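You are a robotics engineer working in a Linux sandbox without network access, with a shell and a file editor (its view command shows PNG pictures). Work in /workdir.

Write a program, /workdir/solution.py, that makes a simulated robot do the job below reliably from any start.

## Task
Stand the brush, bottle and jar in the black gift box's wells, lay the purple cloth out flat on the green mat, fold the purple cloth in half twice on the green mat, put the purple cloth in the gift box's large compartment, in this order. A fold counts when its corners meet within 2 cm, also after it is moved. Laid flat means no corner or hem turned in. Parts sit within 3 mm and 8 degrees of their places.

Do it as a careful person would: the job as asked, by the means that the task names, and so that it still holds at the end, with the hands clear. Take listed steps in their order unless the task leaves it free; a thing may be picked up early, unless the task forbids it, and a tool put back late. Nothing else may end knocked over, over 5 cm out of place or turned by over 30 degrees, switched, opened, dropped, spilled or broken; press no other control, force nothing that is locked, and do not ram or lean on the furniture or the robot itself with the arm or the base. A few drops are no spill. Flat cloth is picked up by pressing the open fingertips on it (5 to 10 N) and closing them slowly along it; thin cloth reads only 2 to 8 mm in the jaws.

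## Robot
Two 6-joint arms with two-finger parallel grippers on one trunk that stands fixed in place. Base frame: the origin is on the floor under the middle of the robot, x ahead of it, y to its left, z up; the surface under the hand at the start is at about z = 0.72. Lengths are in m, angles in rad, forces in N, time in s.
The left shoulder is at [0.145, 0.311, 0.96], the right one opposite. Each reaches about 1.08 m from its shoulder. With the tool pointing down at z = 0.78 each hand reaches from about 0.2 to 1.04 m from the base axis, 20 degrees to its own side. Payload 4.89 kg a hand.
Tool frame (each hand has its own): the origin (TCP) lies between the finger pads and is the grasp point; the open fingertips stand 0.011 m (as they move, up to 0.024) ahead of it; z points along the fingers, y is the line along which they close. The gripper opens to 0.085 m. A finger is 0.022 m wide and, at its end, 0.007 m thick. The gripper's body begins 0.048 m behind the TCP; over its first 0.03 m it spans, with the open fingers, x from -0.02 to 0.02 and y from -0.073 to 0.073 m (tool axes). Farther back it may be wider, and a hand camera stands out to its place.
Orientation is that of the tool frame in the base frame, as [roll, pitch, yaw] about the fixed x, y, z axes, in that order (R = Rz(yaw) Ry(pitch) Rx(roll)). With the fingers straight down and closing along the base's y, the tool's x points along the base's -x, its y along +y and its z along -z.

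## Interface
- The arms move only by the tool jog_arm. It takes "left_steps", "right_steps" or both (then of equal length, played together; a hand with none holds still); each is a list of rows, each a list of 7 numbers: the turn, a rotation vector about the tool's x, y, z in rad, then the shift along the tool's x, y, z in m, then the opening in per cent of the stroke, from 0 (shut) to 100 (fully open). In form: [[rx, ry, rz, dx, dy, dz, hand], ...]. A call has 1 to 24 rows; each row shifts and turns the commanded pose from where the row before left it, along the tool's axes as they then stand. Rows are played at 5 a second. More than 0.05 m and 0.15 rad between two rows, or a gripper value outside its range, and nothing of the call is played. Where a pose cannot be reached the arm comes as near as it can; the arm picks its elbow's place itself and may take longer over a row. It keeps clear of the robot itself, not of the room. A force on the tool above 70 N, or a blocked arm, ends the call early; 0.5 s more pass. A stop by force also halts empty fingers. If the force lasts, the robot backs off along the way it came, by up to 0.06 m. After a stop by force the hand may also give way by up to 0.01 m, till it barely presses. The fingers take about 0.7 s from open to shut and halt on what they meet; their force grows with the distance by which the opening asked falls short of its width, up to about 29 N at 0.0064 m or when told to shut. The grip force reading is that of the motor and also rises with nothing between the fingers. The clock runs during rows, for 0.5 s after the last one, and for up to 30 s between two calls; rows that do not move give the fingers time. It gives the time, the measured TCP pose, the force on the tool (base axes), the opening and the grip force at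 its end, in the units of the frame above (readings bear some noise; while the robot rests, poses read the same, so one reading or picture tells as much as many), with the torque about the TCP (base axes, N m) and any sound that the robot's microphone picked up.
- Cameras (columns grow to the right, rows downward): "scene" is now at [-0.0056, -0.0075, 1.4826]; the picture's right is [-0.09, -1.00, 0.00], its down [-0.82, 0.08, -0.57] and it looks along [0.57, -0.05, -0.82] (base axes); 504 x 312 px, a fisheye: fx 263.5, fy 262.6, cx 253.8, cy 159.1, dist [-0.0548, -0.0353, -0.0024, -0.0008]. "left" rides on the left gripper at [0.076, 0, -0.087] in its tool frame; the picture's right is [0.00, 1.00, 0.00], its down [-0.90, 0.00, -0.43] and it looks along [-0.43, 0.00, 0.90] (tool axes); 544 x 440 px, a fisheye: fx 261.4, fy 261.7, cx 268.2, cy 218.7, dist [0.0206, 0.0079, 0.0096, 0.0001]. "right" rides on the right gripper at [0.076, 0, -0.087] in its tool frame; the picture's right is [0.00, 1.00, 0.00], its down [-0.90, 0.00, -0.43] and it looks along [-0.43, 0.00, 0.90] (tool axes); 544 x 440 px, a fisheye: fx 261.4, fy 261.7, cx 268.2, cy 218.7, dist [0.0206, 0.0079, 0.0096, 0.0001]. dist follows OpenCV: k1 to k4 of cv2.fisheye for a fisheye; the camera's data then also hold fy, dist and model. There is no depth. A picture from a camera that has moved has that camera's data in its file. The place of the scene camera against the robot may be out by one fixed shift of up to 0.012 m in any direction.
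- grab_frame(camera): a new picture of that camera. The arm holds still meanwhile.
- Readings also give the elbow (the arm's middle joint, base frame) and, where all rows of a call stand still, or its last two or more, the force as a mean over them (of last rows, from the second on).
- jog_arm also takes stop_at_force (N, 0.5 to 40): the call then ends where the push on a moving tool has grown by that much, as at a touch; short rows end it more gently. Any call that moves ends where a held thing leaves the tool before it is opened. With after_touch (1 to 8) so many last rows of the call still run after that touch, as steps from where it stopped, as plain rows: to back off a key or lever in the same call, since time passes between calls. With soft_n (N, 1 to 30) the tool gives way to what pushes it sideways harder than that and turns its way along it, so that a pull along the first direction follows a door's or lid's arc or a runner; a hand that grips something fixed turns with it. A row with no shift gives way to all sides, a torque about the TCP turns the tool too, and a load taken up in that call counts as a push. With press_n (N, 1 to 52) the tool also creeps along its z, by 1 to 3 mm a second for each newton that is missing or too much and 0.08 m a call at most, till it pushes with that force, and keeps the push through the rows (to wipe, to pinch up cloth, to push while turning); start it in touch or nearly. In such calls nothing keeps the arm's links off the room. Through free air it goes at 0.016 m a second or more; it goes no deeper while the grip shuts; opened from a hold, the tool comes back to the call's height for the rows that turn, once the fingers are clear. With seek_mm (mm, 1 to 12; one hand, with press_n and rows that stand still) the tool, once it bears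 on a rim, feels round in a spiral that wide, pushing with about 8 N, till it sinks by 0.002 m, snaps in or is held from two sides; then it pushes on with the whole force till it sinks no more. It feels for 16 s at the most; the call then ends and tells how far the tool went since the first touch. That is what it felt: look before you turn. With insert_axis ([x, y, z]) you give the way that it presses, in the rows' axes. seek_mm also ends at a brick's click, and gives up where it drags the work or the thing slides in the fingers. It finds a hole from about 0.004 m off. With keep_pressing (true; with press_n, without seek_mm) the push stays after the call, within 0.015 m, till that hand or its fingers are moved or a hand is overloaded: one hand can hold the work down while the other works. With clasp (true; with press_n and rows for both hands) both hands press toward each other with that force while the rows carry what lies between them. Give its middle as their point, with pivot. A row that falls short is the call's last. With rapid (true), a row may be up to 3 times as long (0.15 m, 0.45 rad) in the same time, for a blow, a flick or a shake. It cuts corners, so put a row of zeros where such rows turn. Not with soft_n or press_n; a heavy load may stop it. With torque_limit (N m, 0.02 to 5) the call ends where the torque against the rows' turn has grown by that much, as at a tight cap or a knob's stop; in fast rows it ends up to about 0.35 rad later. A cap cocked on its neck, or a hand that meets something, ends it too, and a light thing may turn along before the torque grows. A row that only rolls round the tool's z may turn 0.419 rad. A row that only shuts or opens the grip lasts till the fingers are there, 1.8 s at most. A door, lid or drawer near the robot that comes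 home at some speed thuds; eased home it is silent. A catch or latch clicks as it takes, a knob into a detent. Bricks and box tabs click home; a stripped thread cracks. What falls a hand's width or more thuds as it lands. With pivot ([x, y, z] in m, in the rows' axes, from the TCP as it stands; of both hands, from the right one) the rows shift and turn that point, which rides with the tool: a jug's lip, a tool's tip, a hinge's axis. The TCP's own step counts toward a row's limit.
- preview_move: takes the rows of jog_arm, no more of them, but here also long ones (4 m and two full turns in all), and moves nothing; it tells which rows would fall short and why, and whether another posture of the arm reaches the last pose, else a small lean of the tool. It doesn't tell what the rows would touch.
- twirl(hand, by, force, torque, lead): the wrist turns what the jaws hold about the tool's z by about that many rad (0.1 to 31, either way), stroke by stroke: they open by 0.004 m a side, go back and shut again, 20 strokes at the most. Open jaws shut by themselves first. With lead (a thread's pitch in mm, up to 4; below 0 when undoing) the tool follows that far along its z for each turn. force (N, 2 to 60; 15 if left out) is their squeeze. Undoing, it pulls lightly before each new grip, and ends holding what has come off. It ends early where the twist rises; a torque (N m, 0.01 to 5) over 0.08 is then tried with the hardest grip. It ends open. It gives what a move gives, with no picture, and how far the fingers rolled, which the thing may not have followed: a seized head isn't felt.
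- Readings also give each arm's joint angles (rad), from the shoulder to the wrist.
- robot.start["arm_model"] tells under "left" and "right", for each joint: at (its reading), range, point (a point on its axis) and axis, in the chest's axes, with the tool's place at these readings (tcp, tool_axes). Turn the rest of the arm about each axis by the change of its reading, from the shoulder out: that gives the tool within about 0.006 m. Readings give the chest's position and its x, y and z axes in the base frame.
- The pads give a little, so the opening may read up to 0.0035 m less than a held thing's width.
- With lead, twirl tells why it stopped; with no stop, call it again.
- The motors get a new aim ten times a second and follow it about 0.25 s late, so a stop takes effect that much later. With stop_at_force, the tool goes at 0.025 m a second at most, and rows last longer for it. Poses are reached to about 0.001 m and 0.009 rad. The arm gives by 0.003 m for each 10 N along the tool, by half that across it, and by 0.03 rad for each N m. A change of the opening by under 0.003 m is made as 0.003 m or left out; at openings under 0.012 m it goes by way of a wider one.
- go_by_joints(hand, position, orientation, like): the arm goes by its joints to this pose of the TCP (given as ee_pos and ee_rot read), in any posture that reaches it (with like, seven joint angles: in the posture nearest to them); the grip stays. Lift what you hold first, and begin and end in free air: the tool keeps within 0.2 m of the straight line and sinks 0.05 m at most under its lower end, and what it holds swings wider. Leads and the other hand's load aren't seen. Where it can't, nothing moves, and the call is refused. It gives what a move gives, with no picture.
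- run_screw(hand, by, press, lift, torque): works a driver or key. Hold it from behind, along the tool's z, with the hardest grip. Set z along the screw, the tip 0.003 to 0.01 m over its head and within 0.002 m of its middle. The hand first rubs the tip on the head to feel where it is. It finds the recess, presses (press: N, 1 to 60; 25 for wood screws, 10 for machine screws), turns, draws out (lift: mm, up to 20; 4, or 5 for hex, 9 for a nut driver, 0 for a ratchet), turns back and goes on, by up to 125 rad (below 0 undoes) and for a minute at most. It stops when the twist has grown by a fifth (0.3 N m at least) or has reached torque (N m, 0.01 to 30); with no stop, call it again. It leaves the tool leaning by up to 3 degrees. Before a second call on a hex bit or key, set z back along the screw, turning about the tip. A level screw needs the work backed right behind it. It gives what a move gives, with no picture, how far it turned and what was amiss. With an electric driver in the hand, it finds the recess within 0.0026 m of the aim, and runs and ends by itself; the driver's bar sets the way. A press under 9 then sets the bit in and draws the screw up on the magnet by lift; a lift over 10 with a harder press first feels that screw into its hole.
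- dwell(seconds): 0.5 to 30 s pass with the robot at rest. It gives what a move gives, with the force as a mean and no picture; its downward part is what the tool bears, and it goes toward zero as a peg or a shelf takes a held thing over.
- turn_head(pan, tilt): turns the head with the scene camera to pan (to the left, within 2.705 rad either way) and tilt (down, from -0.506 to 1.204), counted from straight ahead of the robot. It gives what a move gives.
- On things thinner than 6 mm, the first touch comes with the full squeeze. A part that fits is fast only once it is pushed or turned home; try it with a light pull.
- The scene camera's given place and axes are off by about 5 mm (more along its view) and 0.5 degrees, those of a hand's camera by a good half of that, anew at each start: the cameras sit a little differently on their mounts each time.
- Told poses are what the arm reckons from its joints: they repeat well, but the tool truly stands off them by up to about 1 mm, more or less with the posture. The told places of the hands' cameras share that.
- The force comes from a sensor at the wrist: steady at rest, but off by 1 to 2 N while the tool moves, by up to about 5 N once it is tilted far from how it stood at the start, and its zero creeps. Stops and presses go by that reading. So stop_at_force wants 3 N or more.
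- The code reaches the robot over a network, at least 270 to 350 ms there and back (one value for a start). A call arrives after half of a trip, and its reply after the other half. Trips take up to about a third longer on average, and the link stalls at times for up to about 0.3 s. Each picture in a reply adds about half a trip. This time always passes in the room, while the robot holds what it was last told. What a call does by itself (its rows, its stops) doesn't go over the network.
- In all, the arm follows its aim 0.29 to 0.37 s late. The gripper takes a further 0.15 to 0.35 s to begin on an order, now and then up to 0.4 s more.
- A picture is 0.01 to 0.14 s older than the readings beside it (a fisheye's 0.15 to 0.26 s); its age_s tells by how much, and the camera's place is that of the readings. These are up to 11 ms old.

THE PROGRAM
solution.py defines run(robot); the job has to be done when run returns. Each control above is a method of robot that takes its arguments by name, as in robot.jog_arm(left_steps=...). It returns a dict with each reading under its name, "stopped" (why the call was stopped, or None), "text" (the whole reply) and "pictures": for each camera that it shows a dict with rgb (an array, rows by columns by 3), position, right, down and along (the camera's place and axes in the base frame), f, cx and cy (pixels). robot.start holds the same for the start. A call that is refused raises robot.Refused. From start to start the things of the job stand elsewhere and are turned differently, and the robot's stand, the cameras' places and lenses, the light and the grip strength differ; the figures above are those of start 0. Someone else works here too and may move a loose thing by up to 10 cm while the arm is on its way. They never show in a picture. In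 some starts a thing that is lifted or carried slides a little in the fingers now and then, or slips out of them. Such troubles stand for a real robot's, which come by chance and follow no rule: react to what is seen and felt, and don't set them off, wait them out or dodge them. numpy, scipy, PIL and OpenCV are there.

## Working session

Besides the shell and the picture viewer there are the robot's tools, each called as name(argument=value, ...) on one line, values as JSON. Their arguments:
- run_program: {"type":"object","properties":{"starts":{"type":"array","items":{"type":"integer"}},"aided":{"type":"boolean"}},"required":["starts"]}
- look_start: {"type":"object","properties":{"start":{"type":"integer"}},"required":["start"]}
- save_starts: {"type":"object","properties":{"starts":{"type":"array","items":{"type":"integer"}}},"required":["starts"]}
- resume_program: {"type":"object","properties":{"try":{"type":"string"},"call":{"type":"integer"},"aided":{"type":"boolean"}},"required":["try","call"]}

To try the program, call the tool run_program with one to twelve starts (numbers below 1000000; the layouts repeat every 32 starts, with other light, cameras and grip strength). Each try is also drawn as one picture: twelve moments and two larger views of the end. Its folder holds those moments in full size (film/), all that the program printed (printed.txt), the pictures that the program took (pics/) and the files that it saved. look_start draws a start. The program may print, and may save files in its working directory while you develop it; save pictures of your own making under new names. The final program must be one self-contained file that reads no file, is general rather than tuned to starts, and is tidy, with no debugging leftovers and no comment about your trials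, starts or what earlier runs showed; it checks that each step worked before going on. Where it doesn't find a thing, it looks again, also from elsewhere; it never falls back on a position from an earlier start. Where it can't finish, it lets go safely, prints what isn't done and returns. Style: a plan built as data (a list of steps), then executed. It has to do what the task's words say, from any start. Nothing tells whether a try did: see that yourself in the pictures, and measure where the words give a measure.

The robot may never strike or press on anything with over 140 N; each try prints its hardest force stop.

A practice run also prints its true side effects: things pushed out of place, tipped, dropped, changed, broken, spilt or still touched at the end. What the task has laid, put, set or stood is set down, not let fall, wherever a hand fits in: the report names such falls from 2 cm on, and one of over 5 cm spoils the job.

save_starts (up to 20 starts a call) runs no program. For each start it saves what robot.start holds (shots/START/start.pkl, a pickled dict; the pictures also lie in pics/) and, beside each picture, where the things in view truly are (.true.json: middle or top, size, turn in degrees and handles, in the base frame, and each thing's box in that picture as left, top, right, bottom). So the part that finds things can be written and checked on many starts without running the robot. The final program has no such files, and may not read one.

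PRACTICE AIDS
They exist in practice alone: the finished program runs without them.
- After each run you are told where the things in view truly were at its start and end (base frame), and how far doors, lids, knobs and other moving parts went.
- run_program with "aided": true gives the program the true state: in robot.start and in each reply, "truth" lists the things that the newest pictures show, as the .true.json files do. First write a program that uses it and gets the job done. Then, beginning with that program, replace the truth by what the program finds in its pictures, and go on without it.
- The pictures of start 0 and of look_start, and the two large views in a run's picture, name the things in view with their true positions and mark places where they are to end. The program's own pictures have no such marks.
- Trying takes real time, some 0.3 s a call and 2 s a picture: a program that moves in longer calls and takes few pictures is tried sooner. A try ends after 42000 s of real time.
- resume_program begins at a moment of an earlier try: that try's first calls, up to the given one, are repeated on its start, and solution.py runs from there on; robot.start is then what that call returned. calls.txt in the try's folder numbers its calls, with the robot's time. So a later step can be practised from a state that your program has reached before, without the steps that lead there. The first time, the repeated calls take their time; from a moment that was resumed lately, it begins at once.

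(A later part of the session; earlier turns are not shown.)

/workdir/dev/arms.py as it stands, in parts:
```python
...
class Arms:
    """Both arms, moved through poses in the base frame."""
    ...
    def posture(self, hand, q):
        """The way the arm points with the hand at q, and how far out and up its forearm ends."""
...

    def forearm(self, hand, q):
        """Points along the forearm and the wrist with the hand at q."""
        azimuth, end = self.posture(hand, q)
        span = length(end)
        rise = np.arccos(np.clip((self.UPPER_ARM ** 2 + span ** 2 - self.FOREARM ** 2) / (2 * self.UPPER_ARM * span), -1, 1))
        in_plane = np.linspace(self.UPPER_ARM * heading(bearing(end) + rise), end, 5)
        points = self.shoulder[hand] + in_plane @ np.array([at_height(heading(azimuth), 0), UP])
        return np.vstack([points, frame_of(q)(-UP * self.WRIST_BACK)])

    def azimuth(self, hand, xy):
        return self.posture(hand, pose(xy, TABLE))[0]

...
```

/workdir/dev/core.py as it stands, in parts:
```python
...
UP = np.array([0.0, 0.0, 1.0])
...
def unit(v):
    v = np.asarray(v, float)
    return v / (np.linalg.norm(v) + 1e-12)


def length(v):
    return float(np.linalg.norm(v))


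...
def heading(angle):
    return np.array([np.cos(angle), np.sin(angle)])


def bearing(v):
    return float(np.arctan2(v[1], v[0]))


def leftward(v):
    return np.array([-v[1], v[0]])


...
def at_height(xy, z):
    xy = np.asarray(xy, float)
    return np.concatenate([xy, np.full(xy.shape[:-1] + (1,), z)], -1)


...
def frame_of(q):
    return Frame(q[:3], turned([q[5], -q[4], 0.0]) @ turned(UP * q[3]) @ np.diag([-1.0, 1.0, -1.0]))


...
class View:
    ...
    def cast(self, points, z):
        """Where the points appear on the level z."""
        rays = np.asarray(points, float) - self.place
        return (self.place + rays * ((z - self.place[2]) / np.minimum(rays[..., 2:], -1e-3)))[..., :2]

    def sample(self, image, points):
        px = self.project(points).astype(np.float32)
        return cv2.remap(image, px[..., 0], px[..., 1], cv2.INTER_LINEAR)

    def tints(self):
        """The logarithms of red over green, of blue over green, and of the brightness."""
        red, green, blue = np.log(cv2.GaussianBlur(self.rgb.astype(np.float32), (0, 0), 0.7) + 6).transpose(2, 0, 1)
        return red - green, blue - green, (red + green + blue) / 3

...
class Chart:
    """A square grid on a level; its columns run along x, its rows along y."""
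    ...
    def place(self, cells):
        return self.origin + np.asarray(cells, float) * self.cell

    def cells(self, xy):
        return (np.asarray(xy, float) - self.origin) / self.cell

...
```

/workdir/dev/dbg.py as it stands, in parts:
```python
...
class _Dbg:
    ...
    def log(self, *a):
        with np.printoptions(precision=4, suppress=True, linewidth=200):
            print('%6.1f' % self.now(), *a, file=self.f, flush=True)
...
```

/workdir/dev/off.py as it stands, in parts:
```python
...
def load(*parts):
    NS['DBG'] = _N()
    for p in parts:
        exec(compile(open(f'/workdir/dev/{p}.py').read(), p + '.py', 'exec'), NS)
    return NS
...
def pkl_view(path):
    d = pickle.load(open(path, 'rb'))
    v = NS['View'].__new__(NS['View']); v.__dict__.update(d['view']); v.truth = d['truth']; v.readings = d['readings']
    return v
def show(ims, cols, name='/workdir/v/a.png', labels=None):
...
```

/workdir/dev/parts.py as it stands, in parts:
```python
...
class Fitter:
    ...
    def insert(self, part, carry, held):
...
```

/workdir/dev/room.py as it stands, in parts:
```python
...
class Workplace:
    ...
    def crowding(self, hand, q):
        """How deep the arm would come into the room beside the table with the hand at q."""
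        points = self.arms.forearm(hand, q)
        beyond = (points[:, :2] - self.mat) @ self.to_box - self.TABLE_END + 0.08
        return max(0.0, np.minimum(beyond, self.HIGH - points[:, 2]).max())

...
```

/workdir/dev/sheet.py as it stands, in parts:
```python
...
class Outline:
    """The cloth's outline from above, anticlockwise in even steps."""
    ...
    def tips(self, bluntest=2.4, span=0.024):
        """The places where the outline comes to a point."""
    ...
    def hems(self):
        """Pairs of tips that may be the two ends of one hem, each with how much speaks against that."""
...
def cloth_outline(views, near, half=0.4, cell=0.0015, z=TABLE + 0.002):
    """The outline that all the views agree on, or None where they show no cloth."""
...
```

View /workdir/v/a.png

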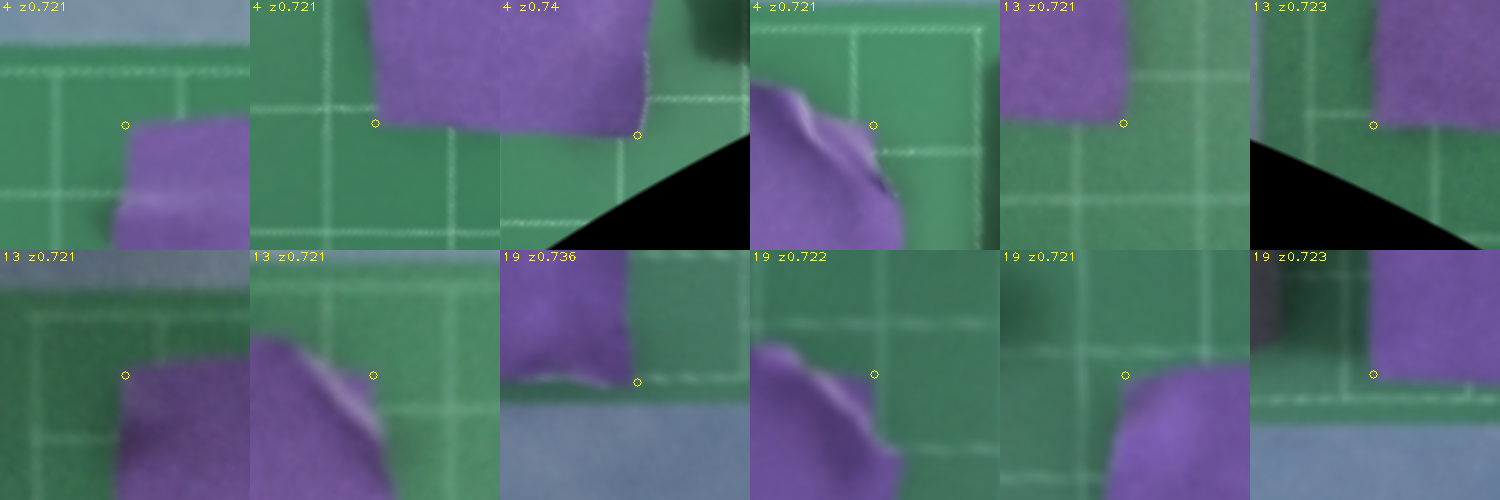

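```bash
cd /workdir; cat > t/c4.py <<'E'
import sys; sys.path.insert(0,'dev')
from off import *
N=load('core','things','sheet'); globals().update(N)
import re
data=[]
for f in sorted(glob.glob('runs/012_*/log.txt')):
    txt=open(f).read(); s=re.search(r'start(\d+)',f).group(1)
    out=np.array(re.search(r'out \[([^]]*)\]',txt).group(1).split(),float)
    for tag,v in re.findall(r' (laid|hem|heap|kite) v (\d+)',txt):
        w=pkl_view(f[:-7]+f'd/v{int(v):03d}.pkl'); c=np.array(w.truth['purple cloth']['own_corners'])
        o=cloth_outline([w],c.mean(0))
        if o is None: continue
        data.append((s,tag,int(v),out,o.points,o.cut_off,c))
pickle.dump(data,open('t/outl.pkl','wb')); print(len(data))
E
python t/c4.py; cat > t/c5.py <<'E'
import sys; sys.path.insert(0,'dev')
from off import *
N=load('core','things','sheet'); globals().update(N)
data=pickle.load(open('t/outl.pkl','rb'))
for s,tag,v,out,pts,cut,c in data:
    if tag!='laid': continue
    o=Outline(pts,cut); row=[]
    for doubt,ends in sorted(o.hems(),key=lambda e:e[0])[:3]:
        d=[np.linalg.norm(c[:,:2]-e.place,axis=1) for e in ends]; i,j=d[0].argmin(),d[1].argmin()
        trail=max((e.place-o.centre)@out for e in ends)
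        row.append('%.1f t%3d %s %2d/%2d %2d/%2d'%(doubt,trail*1000,'ADJ' if (i-j)%2 else 'no ',*(np.sort(d[0])[:2]*100),*(np.sort(d[1])[:2]*100)))
    print(s,v,round(o.share,2),' | '.join(row))
E
python t/c5.py
```

```text
99
10 23 0.52 0.6 t107 ADJ  0/13  0/ 8 | 1.2 t-75 no  10/12  8/19 | 2.2 t-35 no   4/10  8/19
10 24 0.34 1.4 t 62 ADJ  0/ 6  0/ 6 | 1.7 t 62 no   0/ 6  0/ 6 | 1.8 t-10 ADJ  7/11  3/ 9
13 23 0.56 0.8 t134 ADJ  0/23  0/ 5 | 1.2 t134 ADJ  0/ 5  0/26 | 2.8 t134 ADJ  4/22  0/ 5
13 24 0.8 0.2 t-99 ADJ  3/23  3/22 | 0.3 t121 ADJ  0/18  0/19 | 1.0 t 99 ADJ  0/19  3/23
16 25 0.35 1.3 t-37 no   6/ 6  6/10 | 2.0 t 20 no   0/ 3  6/10 | 2.9 t 36 ADJ  5/ 8  0/ 3
16 28 0.38 1.7 t-34 no   1/10  0/ 6 | 2.8 t-34 no   3/ 7  0/ 6 | 3.0 t 76 ADJ  0/ 6  5/14
19 23 0.73 0.2 t157 ADJ  0/19  0/13 | 0.5 t157 ADJ  0/27  0/19 | 1.4 t-72 ADJ  9/14  0/27
21 23 0.41 1.3 t-35 no   4/20  2/22 | 2.0 t-69 no   4/20  3/22 | 2.7 t -9 no   4/14  3/22
21 24 0.36 0.9 t140 ADJ  0/18  0/ 4 | 1.5 t140 no   0/21  0/18
21 27 0.57 0.4 t129 ADJ  0/14  0/14 | 1.0 t129 ADJ  0/14  3/23 | 3.2 t129 ADJ  7/14  0/14
21 32 0.45 1.0 t121 ADJ  0/ 3  0/25 | 1.2 t121 ADJ  4/21  0/ 3
21 33 0.34 1.1 t-68 ADJ  2/ 4  8/19 | 2.3 t150 no   4/20  1/18 | 2.4 t150 no   8/19  1/18
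25 23 0.37 1.6 t106 ADJ  3/19  0/ 4 | 3.0 t106 ADJ  0/ 4  2/23 | 3.7 t 89 ADJ  1/ 4  2/23
25 24 0.31 2.0 t-58 ADJ  3/ 6  3/20
25 27 0.27 1.4 t 61 no   1/ 7  5/16 | 2.7 t  9 no   8/18  6/ 7 | 3.0 t 61 no   8/18  1/ 7
25 30 0.21 1.1 t 47 ADJ  3/ 6  0/23 | 2.4 t 22 ADJ  2/ 2  0/23 | 3.0 t 22 ADJ  0/23  2/ 3
27 23 0.48 1.8 t-34 no   8/15  5/17 | 2.4 t-33 no   2/19  8/13 | 2.6 t117 ADJ  0/12  2/19
27 24 0.68 0.9 t126 ADJ  4/23  0/18 | 1.1 t-87 ADJ  6/12  4/23 | 1.1 t-101 ADJ 10/14  4/23
27 25 0.34 1.3 t-38 no  10/14  0/13 | 2.4 t 69 ADJ  0/13  4/ 5 | 2.8 t 38 no   0/13  0/ 9
27 28 0.67 1.5 t-70 ADJ  9/14  2/18 | 1.5 t119 ADJ  4/23  0/19 | 3.4 t119 ADJ  2/18  4/23
31 23 0.51 0.6 t136 ADJ  3/19  0/ 9 | 1.1 t136 ADJ  0/ 9  5/18 | 1.9 t-71 no   5/18  7/18
31 24 0.68 0.9 t115 ADJ  0/18  3/22 | 1.1 t-71 ADJ  3/22  2/13 | 1.2 t115 ADJ  1/12  0/18
31 25 0.36 1.5 t 89 ADJ  2/11  0/13 | 3.1 t 89 ADJ  2/11  4/12
31 29 0.42 1.9 t 97 ADJ  2/ 6  2/19 | 2.9 t 97 ADJ  2/ 6  2/20
31 30 0.61 1.6 t137 ADJ  0/22  2/22 | 2.0 t137 ADJ  1/ 7  0/22 | 2.1 t-89 ADJ  2/22  2/11
31 31 0.44 1.2 t105 ADJ  0/10  0/18 | 1.3 t-63 no   5/16  9/12 | 1.7 t -9 no   5/16  3/13
4 23 0.43 1.3 t-65 no   6/21  3/19 | 1.8 t113 ADJ  1/18  0/ 6 | 1.8 t-22 no   6/21  1/18
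4 24 0.76 0.5 t112 ADJ  0/19  0/18 | 0.9 t-115 ADJ  4/23  1/22 | 1.0 t112 ADJ  0/18  4/23
8 23 0.59 0.7 t132 ADJ  0/20  0/ 9 | 1.2 t132 ADJ  2/23  0/20 | 2.1 t-23 no   3/ 8  4/23
8 29 0.42 1.0 t116 ADJ  1/25  0/ 1 | 1.4 t-56 no   4/19  1/25
8 30 0.53 1.0 t122 ADJ  4/19  0/11 | 3.6 t122 no   0/11  4/17 | 3.7 t122 no   0/11  3/19
8 31 0.5 0.9 t135 ADJ  0/14  0/15 | 1.2 t-61 no   7/12  0/14 | 1.6 t-77 no   7/12  4/12
8 34 0.55 0.7 t141 ADJ  0/22  0/10 | 1.1 t141 ADJ  0/10  6/17 | 2.4 t-27 no   2/13  4/21
8 35 0.79 1.0 t100 ADJ  0/18  1/19 | 1.3 t-91 ADJ  5/18  5/22 | 2.3 t100 ADJ  1/19  3/19
9 23 0.52 0.6 t133 ADJ  1/12  0/16 | 2.4 t133 ADJ  0/16  1/22 | 2.5 t-81 ADJ  1/22  8/12
9 24 0.53 1.1 t128 ADJ  0/ 6  0/19 | 1.3 t-89 no   3/23  9/11 | 1.4 t128 ADJ  0/19  3/23
9 27 0.51 1.1 t-54 no   3/23  8/11 | 1.1 t119 ADJ  0/11  0/16 | 1.9 t-68 ADJ  3/23 11/13
9 28 0.32 1.6 t-49 no   0/18 11/11 | 2.8 t 41 ADJ  0/ 8  0/18 | 2.8 t -5 ADJ  0/18  5/10
9 31 0.5 0.9 t127 ADJ  0/ 3  0/27 | 1.4 t127 ADJ  4/20  0/ 3 | 2.1 t127 ADJ  3/22  0/ 3
9 32 0.37 1.0 t-70 ADJ  3/ 4  4/21 | 2.0 t-45 ADJ  3/ 4  1/22
```

```bash
cd /workdir; cat > t/z.py <<'E'
import sys; sys.path.insert(0,'dev')
from off import *
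N=load('core','things','sheet'); globals().update(N)
ims=[];lab=[];ims2=[]
for s,v in [(13,23),(21,23),(21,32),(25,23),(31,29),(4,23),(8,29),(9,31),(31,23),(8,34)]:
    w=pkl_view(f'runs/012_start{s}/d/v{v:03d}.pkl'); c=np.array(w.truth['purple cloth']['own_corners'])
    o=cloth_outline([w],c.mean(0)); out=np.array([1,0]) if s!=31 else unit([1,1])
    tip=max(o.tips(),key=lambda t:t.place@out)
    ch=Chart(tip.place+0.045*tip.inward,0.075,0.00075,0.723); im=w.sample(w.rgb,ch.points).copy()
    L=w.sample(w.tints()[2],ch.points); e=cv2.GaussianBlur(L,(0,0),1)-cv2.GaussianBlur(L,(0,0),5)
    e=np.dstack([np.clip(128+e*1500,0,255)]*3).astype(np.uint8)
    for p in c:
        cv2.circle(im,tuple(ch.cells(w.cast(p,0.723)).round().astype(int).tolist()),4,(255,255,0) if p[2]<0.7225 else (255,0,0),1)
    ims.append(im.transpose(1,0,2)[::-1,::-1]); ims2.append(e.transpose(1,0,2)[::-1,::-1]); lab.append(f'{s}:{v}')
show(ims+ims2,10,labels=lab+lab)
E
python t/z.py
```

```text
(400, 2000, 3)
```

View /workdir/v/a.png

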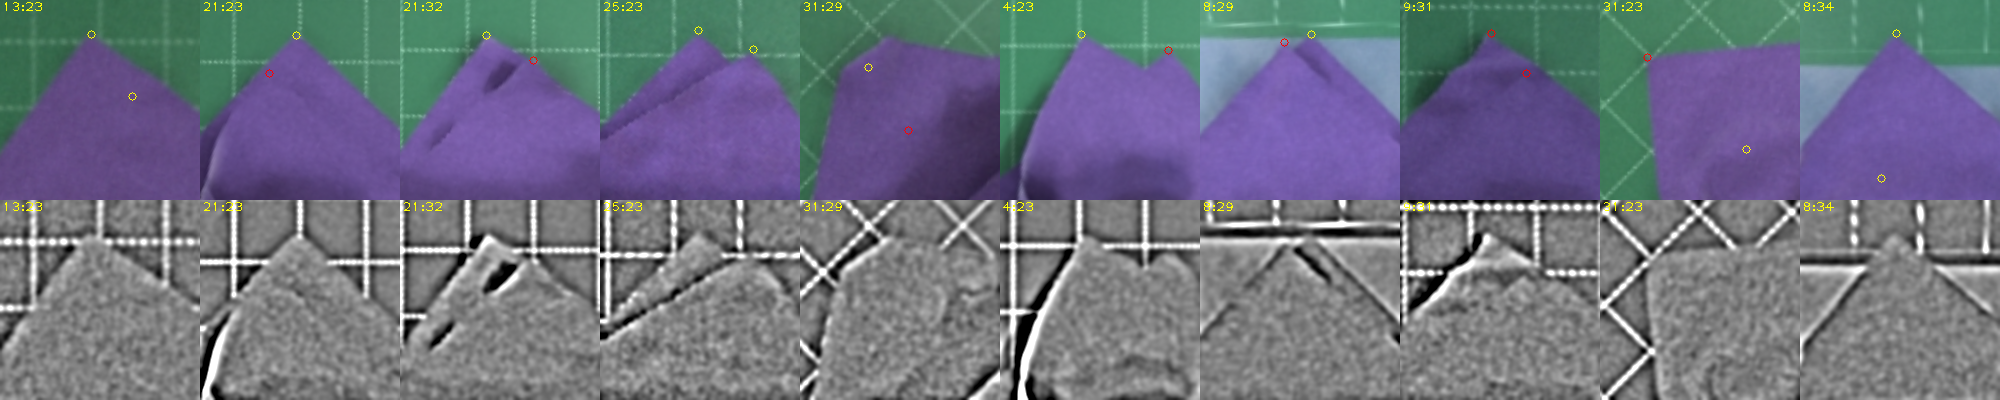

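```bash
cd /workdir; cp dev/pinch.py dev/old_pinch.py; cp dev/cloth.py dev/old_cloth.py
python - <<'E'
import re
p='/workdir/dev/arms.py'; s=open(p).read()
old=s[s.index('    def forearm(self'):s.index('    def azimuth(self')]
new='''    def links(self, hand, q):
        """Points along the forearm and the wrist with the hand at q."""
        azimuth, end = self.posture(hand, q)
        span = length(end)
        rise = np.arccos(np.clip((self.UPPER_ARM ** 2 + span ** 2 - self.FOREARM ** 2) / (2 * self.UPPER_ARM * span), -1, 1))
        in_plane = np.linspace(self.UPPER_ARM * heading(bearing(end) + rise), end, 6)
        points = self.shoulder[hand] + in_plane @ np.array([at_height(heading(azimuth), 0), UP])
        aside = at_height(leftward(heading(azimuth)), 0) * self.WRIST_SIDE * (-1 if hand == "left" else 1)
        return np.vstack([points, points[-1] + aside / 2, points[-1] + aside, frame_of(q)(-UP * self.WRIST_BACK)])

    def apart(self, poses):
        """How much room is left between the two arms with the hands at these poses."""
        gripper = np.array([(0, 0, 0), (0, 0.04, -0.06), (0, -0.04, -0.06), (0.08, 0, -0.1), (0, 0, -0.16)])
        radii = np.append(np.full(9, 0.065), [0.03, 0.04, 0.04, 0.04, 0.055])
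        first, second = (np.vstack([self.links(hand, q), frame_of(q)(gripper)]) for hand, q in poses.items())
        return (np.linalg.norm(first[:, None] - second, axis=2) - radii[:, None] - radii).min()

'''
s=s.replace(old,new); open(p,'w').write(s)
p='/workdir/dev/room.py'; s=open(p).read(); s=s.replace('self.arms.forearm(hand, q)','self.arms.links(hand, q)'); open(p,'w').write(s)
E
cat > t/a1.py <<'E'
import sys; sys.path.insert(0,'dev')
from off import *
N=load('core','arms'); globals().update(N)
st=pickle.load(open('shots/16/start.pkl','rb'))
class R: start=st
a=Arms(R)
for r,l in [([0.505,-0.254,0.857,2.491,0,0],[0.39,-0.238,0.756,-0.618,0,0]),([0.535,0.006,0.854,2.949,0,0],[0.39,-0.061,0.758,-0.903,0,0]),([0.5,-0.12,0.75,0,0,0],[0.5,0.12,0.75,0,0,0]),([0.3,-0.08,0.75,0,0,0],[0.3,0.08,0.75,0,0,0]),([0.3,-0.42,0.75,0,0,0],[0.3,-0.18,0.75,0,0,0]),([0.6,0.14,0.75,0,0,0],[0.35,0.14,0.75,0,0,0]),([0.6,-0.45,0.75,0,0,0],[0.35,-0.45,0.75,0,0,0])]:
    print(round(a.apart({'right':np.array(r),'left':np.array(l)}),3), a.links('right',np.array(r))[-4:].round(3).tolist())
E
python t/a1.py; cat t/mock.py
```

```text
-0.025 [[0.415, -0.394, 1.099], [0.41, -0.328, 1.099], [0.406, -0.261, 1.099], [0.505, -0.254, 1.099]]
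-0.016 [[0.515, -0.159, 1.096], [0.482, -0.101, 1.096], [0.448, -0.044, 1.096], [0.535, 0.006, 1.096]]
0.08 [[0.451, -0.279, 0.992], [0.429, -0.216, 0.992], [0.406, -0.154, 0.992], [0.5, -0.12, 0.992]]
0.0 [[0.298, -0.246, 0.992], [0.259, -0.193, 0.992], [0.219, -0.139, 0.992], [0.3, -0.08, 0.992]]
0.072 [[0.143, -0.475, 0.992], [0.18, -0.42, 0.992], [0.217, -0.365, 0.992], [0.3, -0.42, 0.992]]
0.049 [[0.598, -0.026, 0.992], [0.559, 0.027, 0.992], [0.52, 0.081, 0.992], [0.6, 0.14, 0.992]]
0.002 [[0.465, -0.547, 0.992], [0.485, -0.484, 0.992], [0.505, -0.42, 0.992], [0.6, -0.45, 0.992]]
"""dry run of the cloth steps on a kinematic stand-in (no physics)"""
import sys, os, pickle, json, glob
import numpy as np
sys.path.insert(0,'/workdir/t')
os.makedirs('/tmp/mock_start4',exist_ok=True); os.chdir('/tmp/mock_start4')
src=open('/workdir/solution.py').read(); exec(compile(src,'solution.py','exec'),globals())
def truth_of(s):
    T={}
    for f in glob.glob(f'/workdir/shots/{s}/pics/*.true.json'):
        j=json.load(open(f))
        for t in (j if isinstance(j,list) else j['things']): T[t['name']]=t
    return T
class Mock:
    class Refused(Exception): pass
    def __init__(s,n):
        s.start=pickle.load(open(f'/workdir/shots/{n}/start.pkl','rb')); s.r={k:v for k,v in s.start.items() if k!='pictures'}; s.worst=(9,); s.lean=0; s.short=0
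    def reply(s,**k): return dict(s.r,text='',**k)
    def frame(s,h): return Frame(s.r[h+'_ee_pos'],Rotation.from_euler('xyz',s.r[h+'_ee_rot']).as_matrix())
    def jog_arm(s,**k):
        stopped=None; hands=[h for h in HANDS if h+'_steps' in k]
        for i in range(len(k[hands[0]+'_steps'])):
            for h in hands:
                row=np.array(k[h+'_steps'][i]); m=3 if k.get('rapid') else 1
                if length(row[:3])>0.15*m and not (length(row[:2])<1e-6 and abs(row[2])<0.419) or length(row[3:6])>0.05*m or not -1e-9<=row[6]<=100+1e-9: raise s.Refused(str(row))
                old=s.frame(h); f=old*Frame(row[3:6],turned(row[:3])); op=row[6]*0.00085
                if 'stop_at_force' in k and (f(UP*fingertip(op))[2]<TABLE+0.001 or f.place[2]>0.95 and i>2): stopped='touch'
                s.r[h+'_ee_pos']=f.place; s.r[h+'_ee_rot']=Rotation.from_matrix(f.axes).as_euler('xyz')
                s.r[h+'_opening']=max(op,0.007); s.r[h+'_grasp_force']=20*(op==0)
                dy=wrap(pose_of(f)[3]-pose_of(old)[3]-s.arms.posture(h,pose_of(f))[0]+s.arms.posture(h,pose_of(old))[0])
                j=list(s.r[h+'_joint angles']); j[6]+=dy*(1 if h=='left' else -1); s.r[h+'_joint angles']=j
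                s.lean=max(s.lean,length(pose_of(f)[4:])); s.short=max(s.short,s.arms.stretch(h,pose_of(f)))
            a=hands_apart(*[pose_of(s.frame(h)) for h in HANDS]); s.worst=min(s.worst,(round(a,3),traceback.extract_stack()[-5].name,traceback.extract_stack()[-6].name))
            s.r['t']+=0.2
            if stopped: break
        s.r['t']+=1
        return s.reply(stopped=stopped)
    def grab_frame(s,camera): return s.reply(pictures=s.start['pictures'],stopped=None)
    def turn_head(s,**k): return s.reply(stopped=None)
def poly(c,pts,room): 
    P=np.array([c+room.out*a+room.left*b for a,b in pts]); return Outline(np.vstack([np.linspace(a,b,40,endpoint=False) for a,b in zip(P,np.roll(P,-1,0))]),False)
def setup(n):
    T=truth_of(n); r=Mock(n); room=Workplace(r); r.arms=room.arms; b=T['black gift box']; DBG.arms=room.arms; DBG.truth=T
    room.box=Frame(np.array(b['centre'])-UP*0.015,turned(UP*np.radians(b['yaw']))); room.mat=np.array(T['green mat']['top'][:2])
    room.to_box=max([heading(np.radians(T['green mat']['yaw'])+k*np.pi/2) for k in range(4)],key=lambda w:w@(room.box.place[:2]-room.mat))
    room.out=max(leftward(room.to_box),-leftward(room.to_box),key=lambda w:w[0]); room.left=leftward(room.out)
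    room.box_hand='left' if room.to_box@room.left>0 else 'right'; room.middle=0.55-room.mat@room.out
    return T,r,room
if __name__=='__main__':
  for n in map(int,sys.argv[1:]):
    T,r,room=setup(n); L=Launderer(room); V['cap']=1e9
    for p in PARTS: room.parts[p.name]=Fitter(room).seat(p)
    h=SIDE/2; sq=[(h,h),(-h,h),(-h,-h),(h,-h)]; sg=1 if room.box_hand=='left' else -1
    script=[lambda xy:poly(np.array(T['purple cloth']['centre'][:2]),[(0.1,0),(0,0.06),(-0.07,0),(0,-0.08)],room)]*2+[
      lambda xy:poly(xy,[(0,-0.3*sg),(0.06,-0.05*sg),(0,0.03*sg),(-0.06,-0.05*sg)],room),
      lambda xy:poly(xy,[(0.08,0),(-0.12,0.19),(-0.12,-0.19)],room),
      lambda xy:poly(xy,[(0.1,h),(-0.13,h),(-0.13,-h),(0.1,-h)],room),lambda xy:poly(xy,[(0.1,h),(-0.13,h),(-0.13,-h),(0.1,-h)],room),
      lambda xy:poly(L.goal(),sq,room),lambda xy:poly(L.goal(),sq,room),lambda xy:poly(L.goal(),[(h,h),(0,h),(0,-h),(h,-h)],room),
      lambda xy:poly(L.goal(),[(h,h*sg),(0,h*sg),(0,0),(h,0)],room),lambda xy:poly(xy,np.array(sq)/2,room)]
    cloth_outline=lambda views,near,*a,**k: script.pop(0)(np.array(near[:2]))
    st=Pincher.still_there; Pincher.still_there=lambda s,*a: st(s,*a) or True; room.find_box=lambda h:None
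    try:
        o=L.lay_flat(); o=L.fold_once(o); o=L.fold_again(o); L.stow(o); res='ok'
    except Trouble as t: res=str(t)
    except IndexError: res='script ran out'
    Pincher.still_there=st
    print(n,res,len(script),'t',round(r.r['t']),'apart',r.worst,'lean',round(r.lean,2),'short',round(r.short,3))
```

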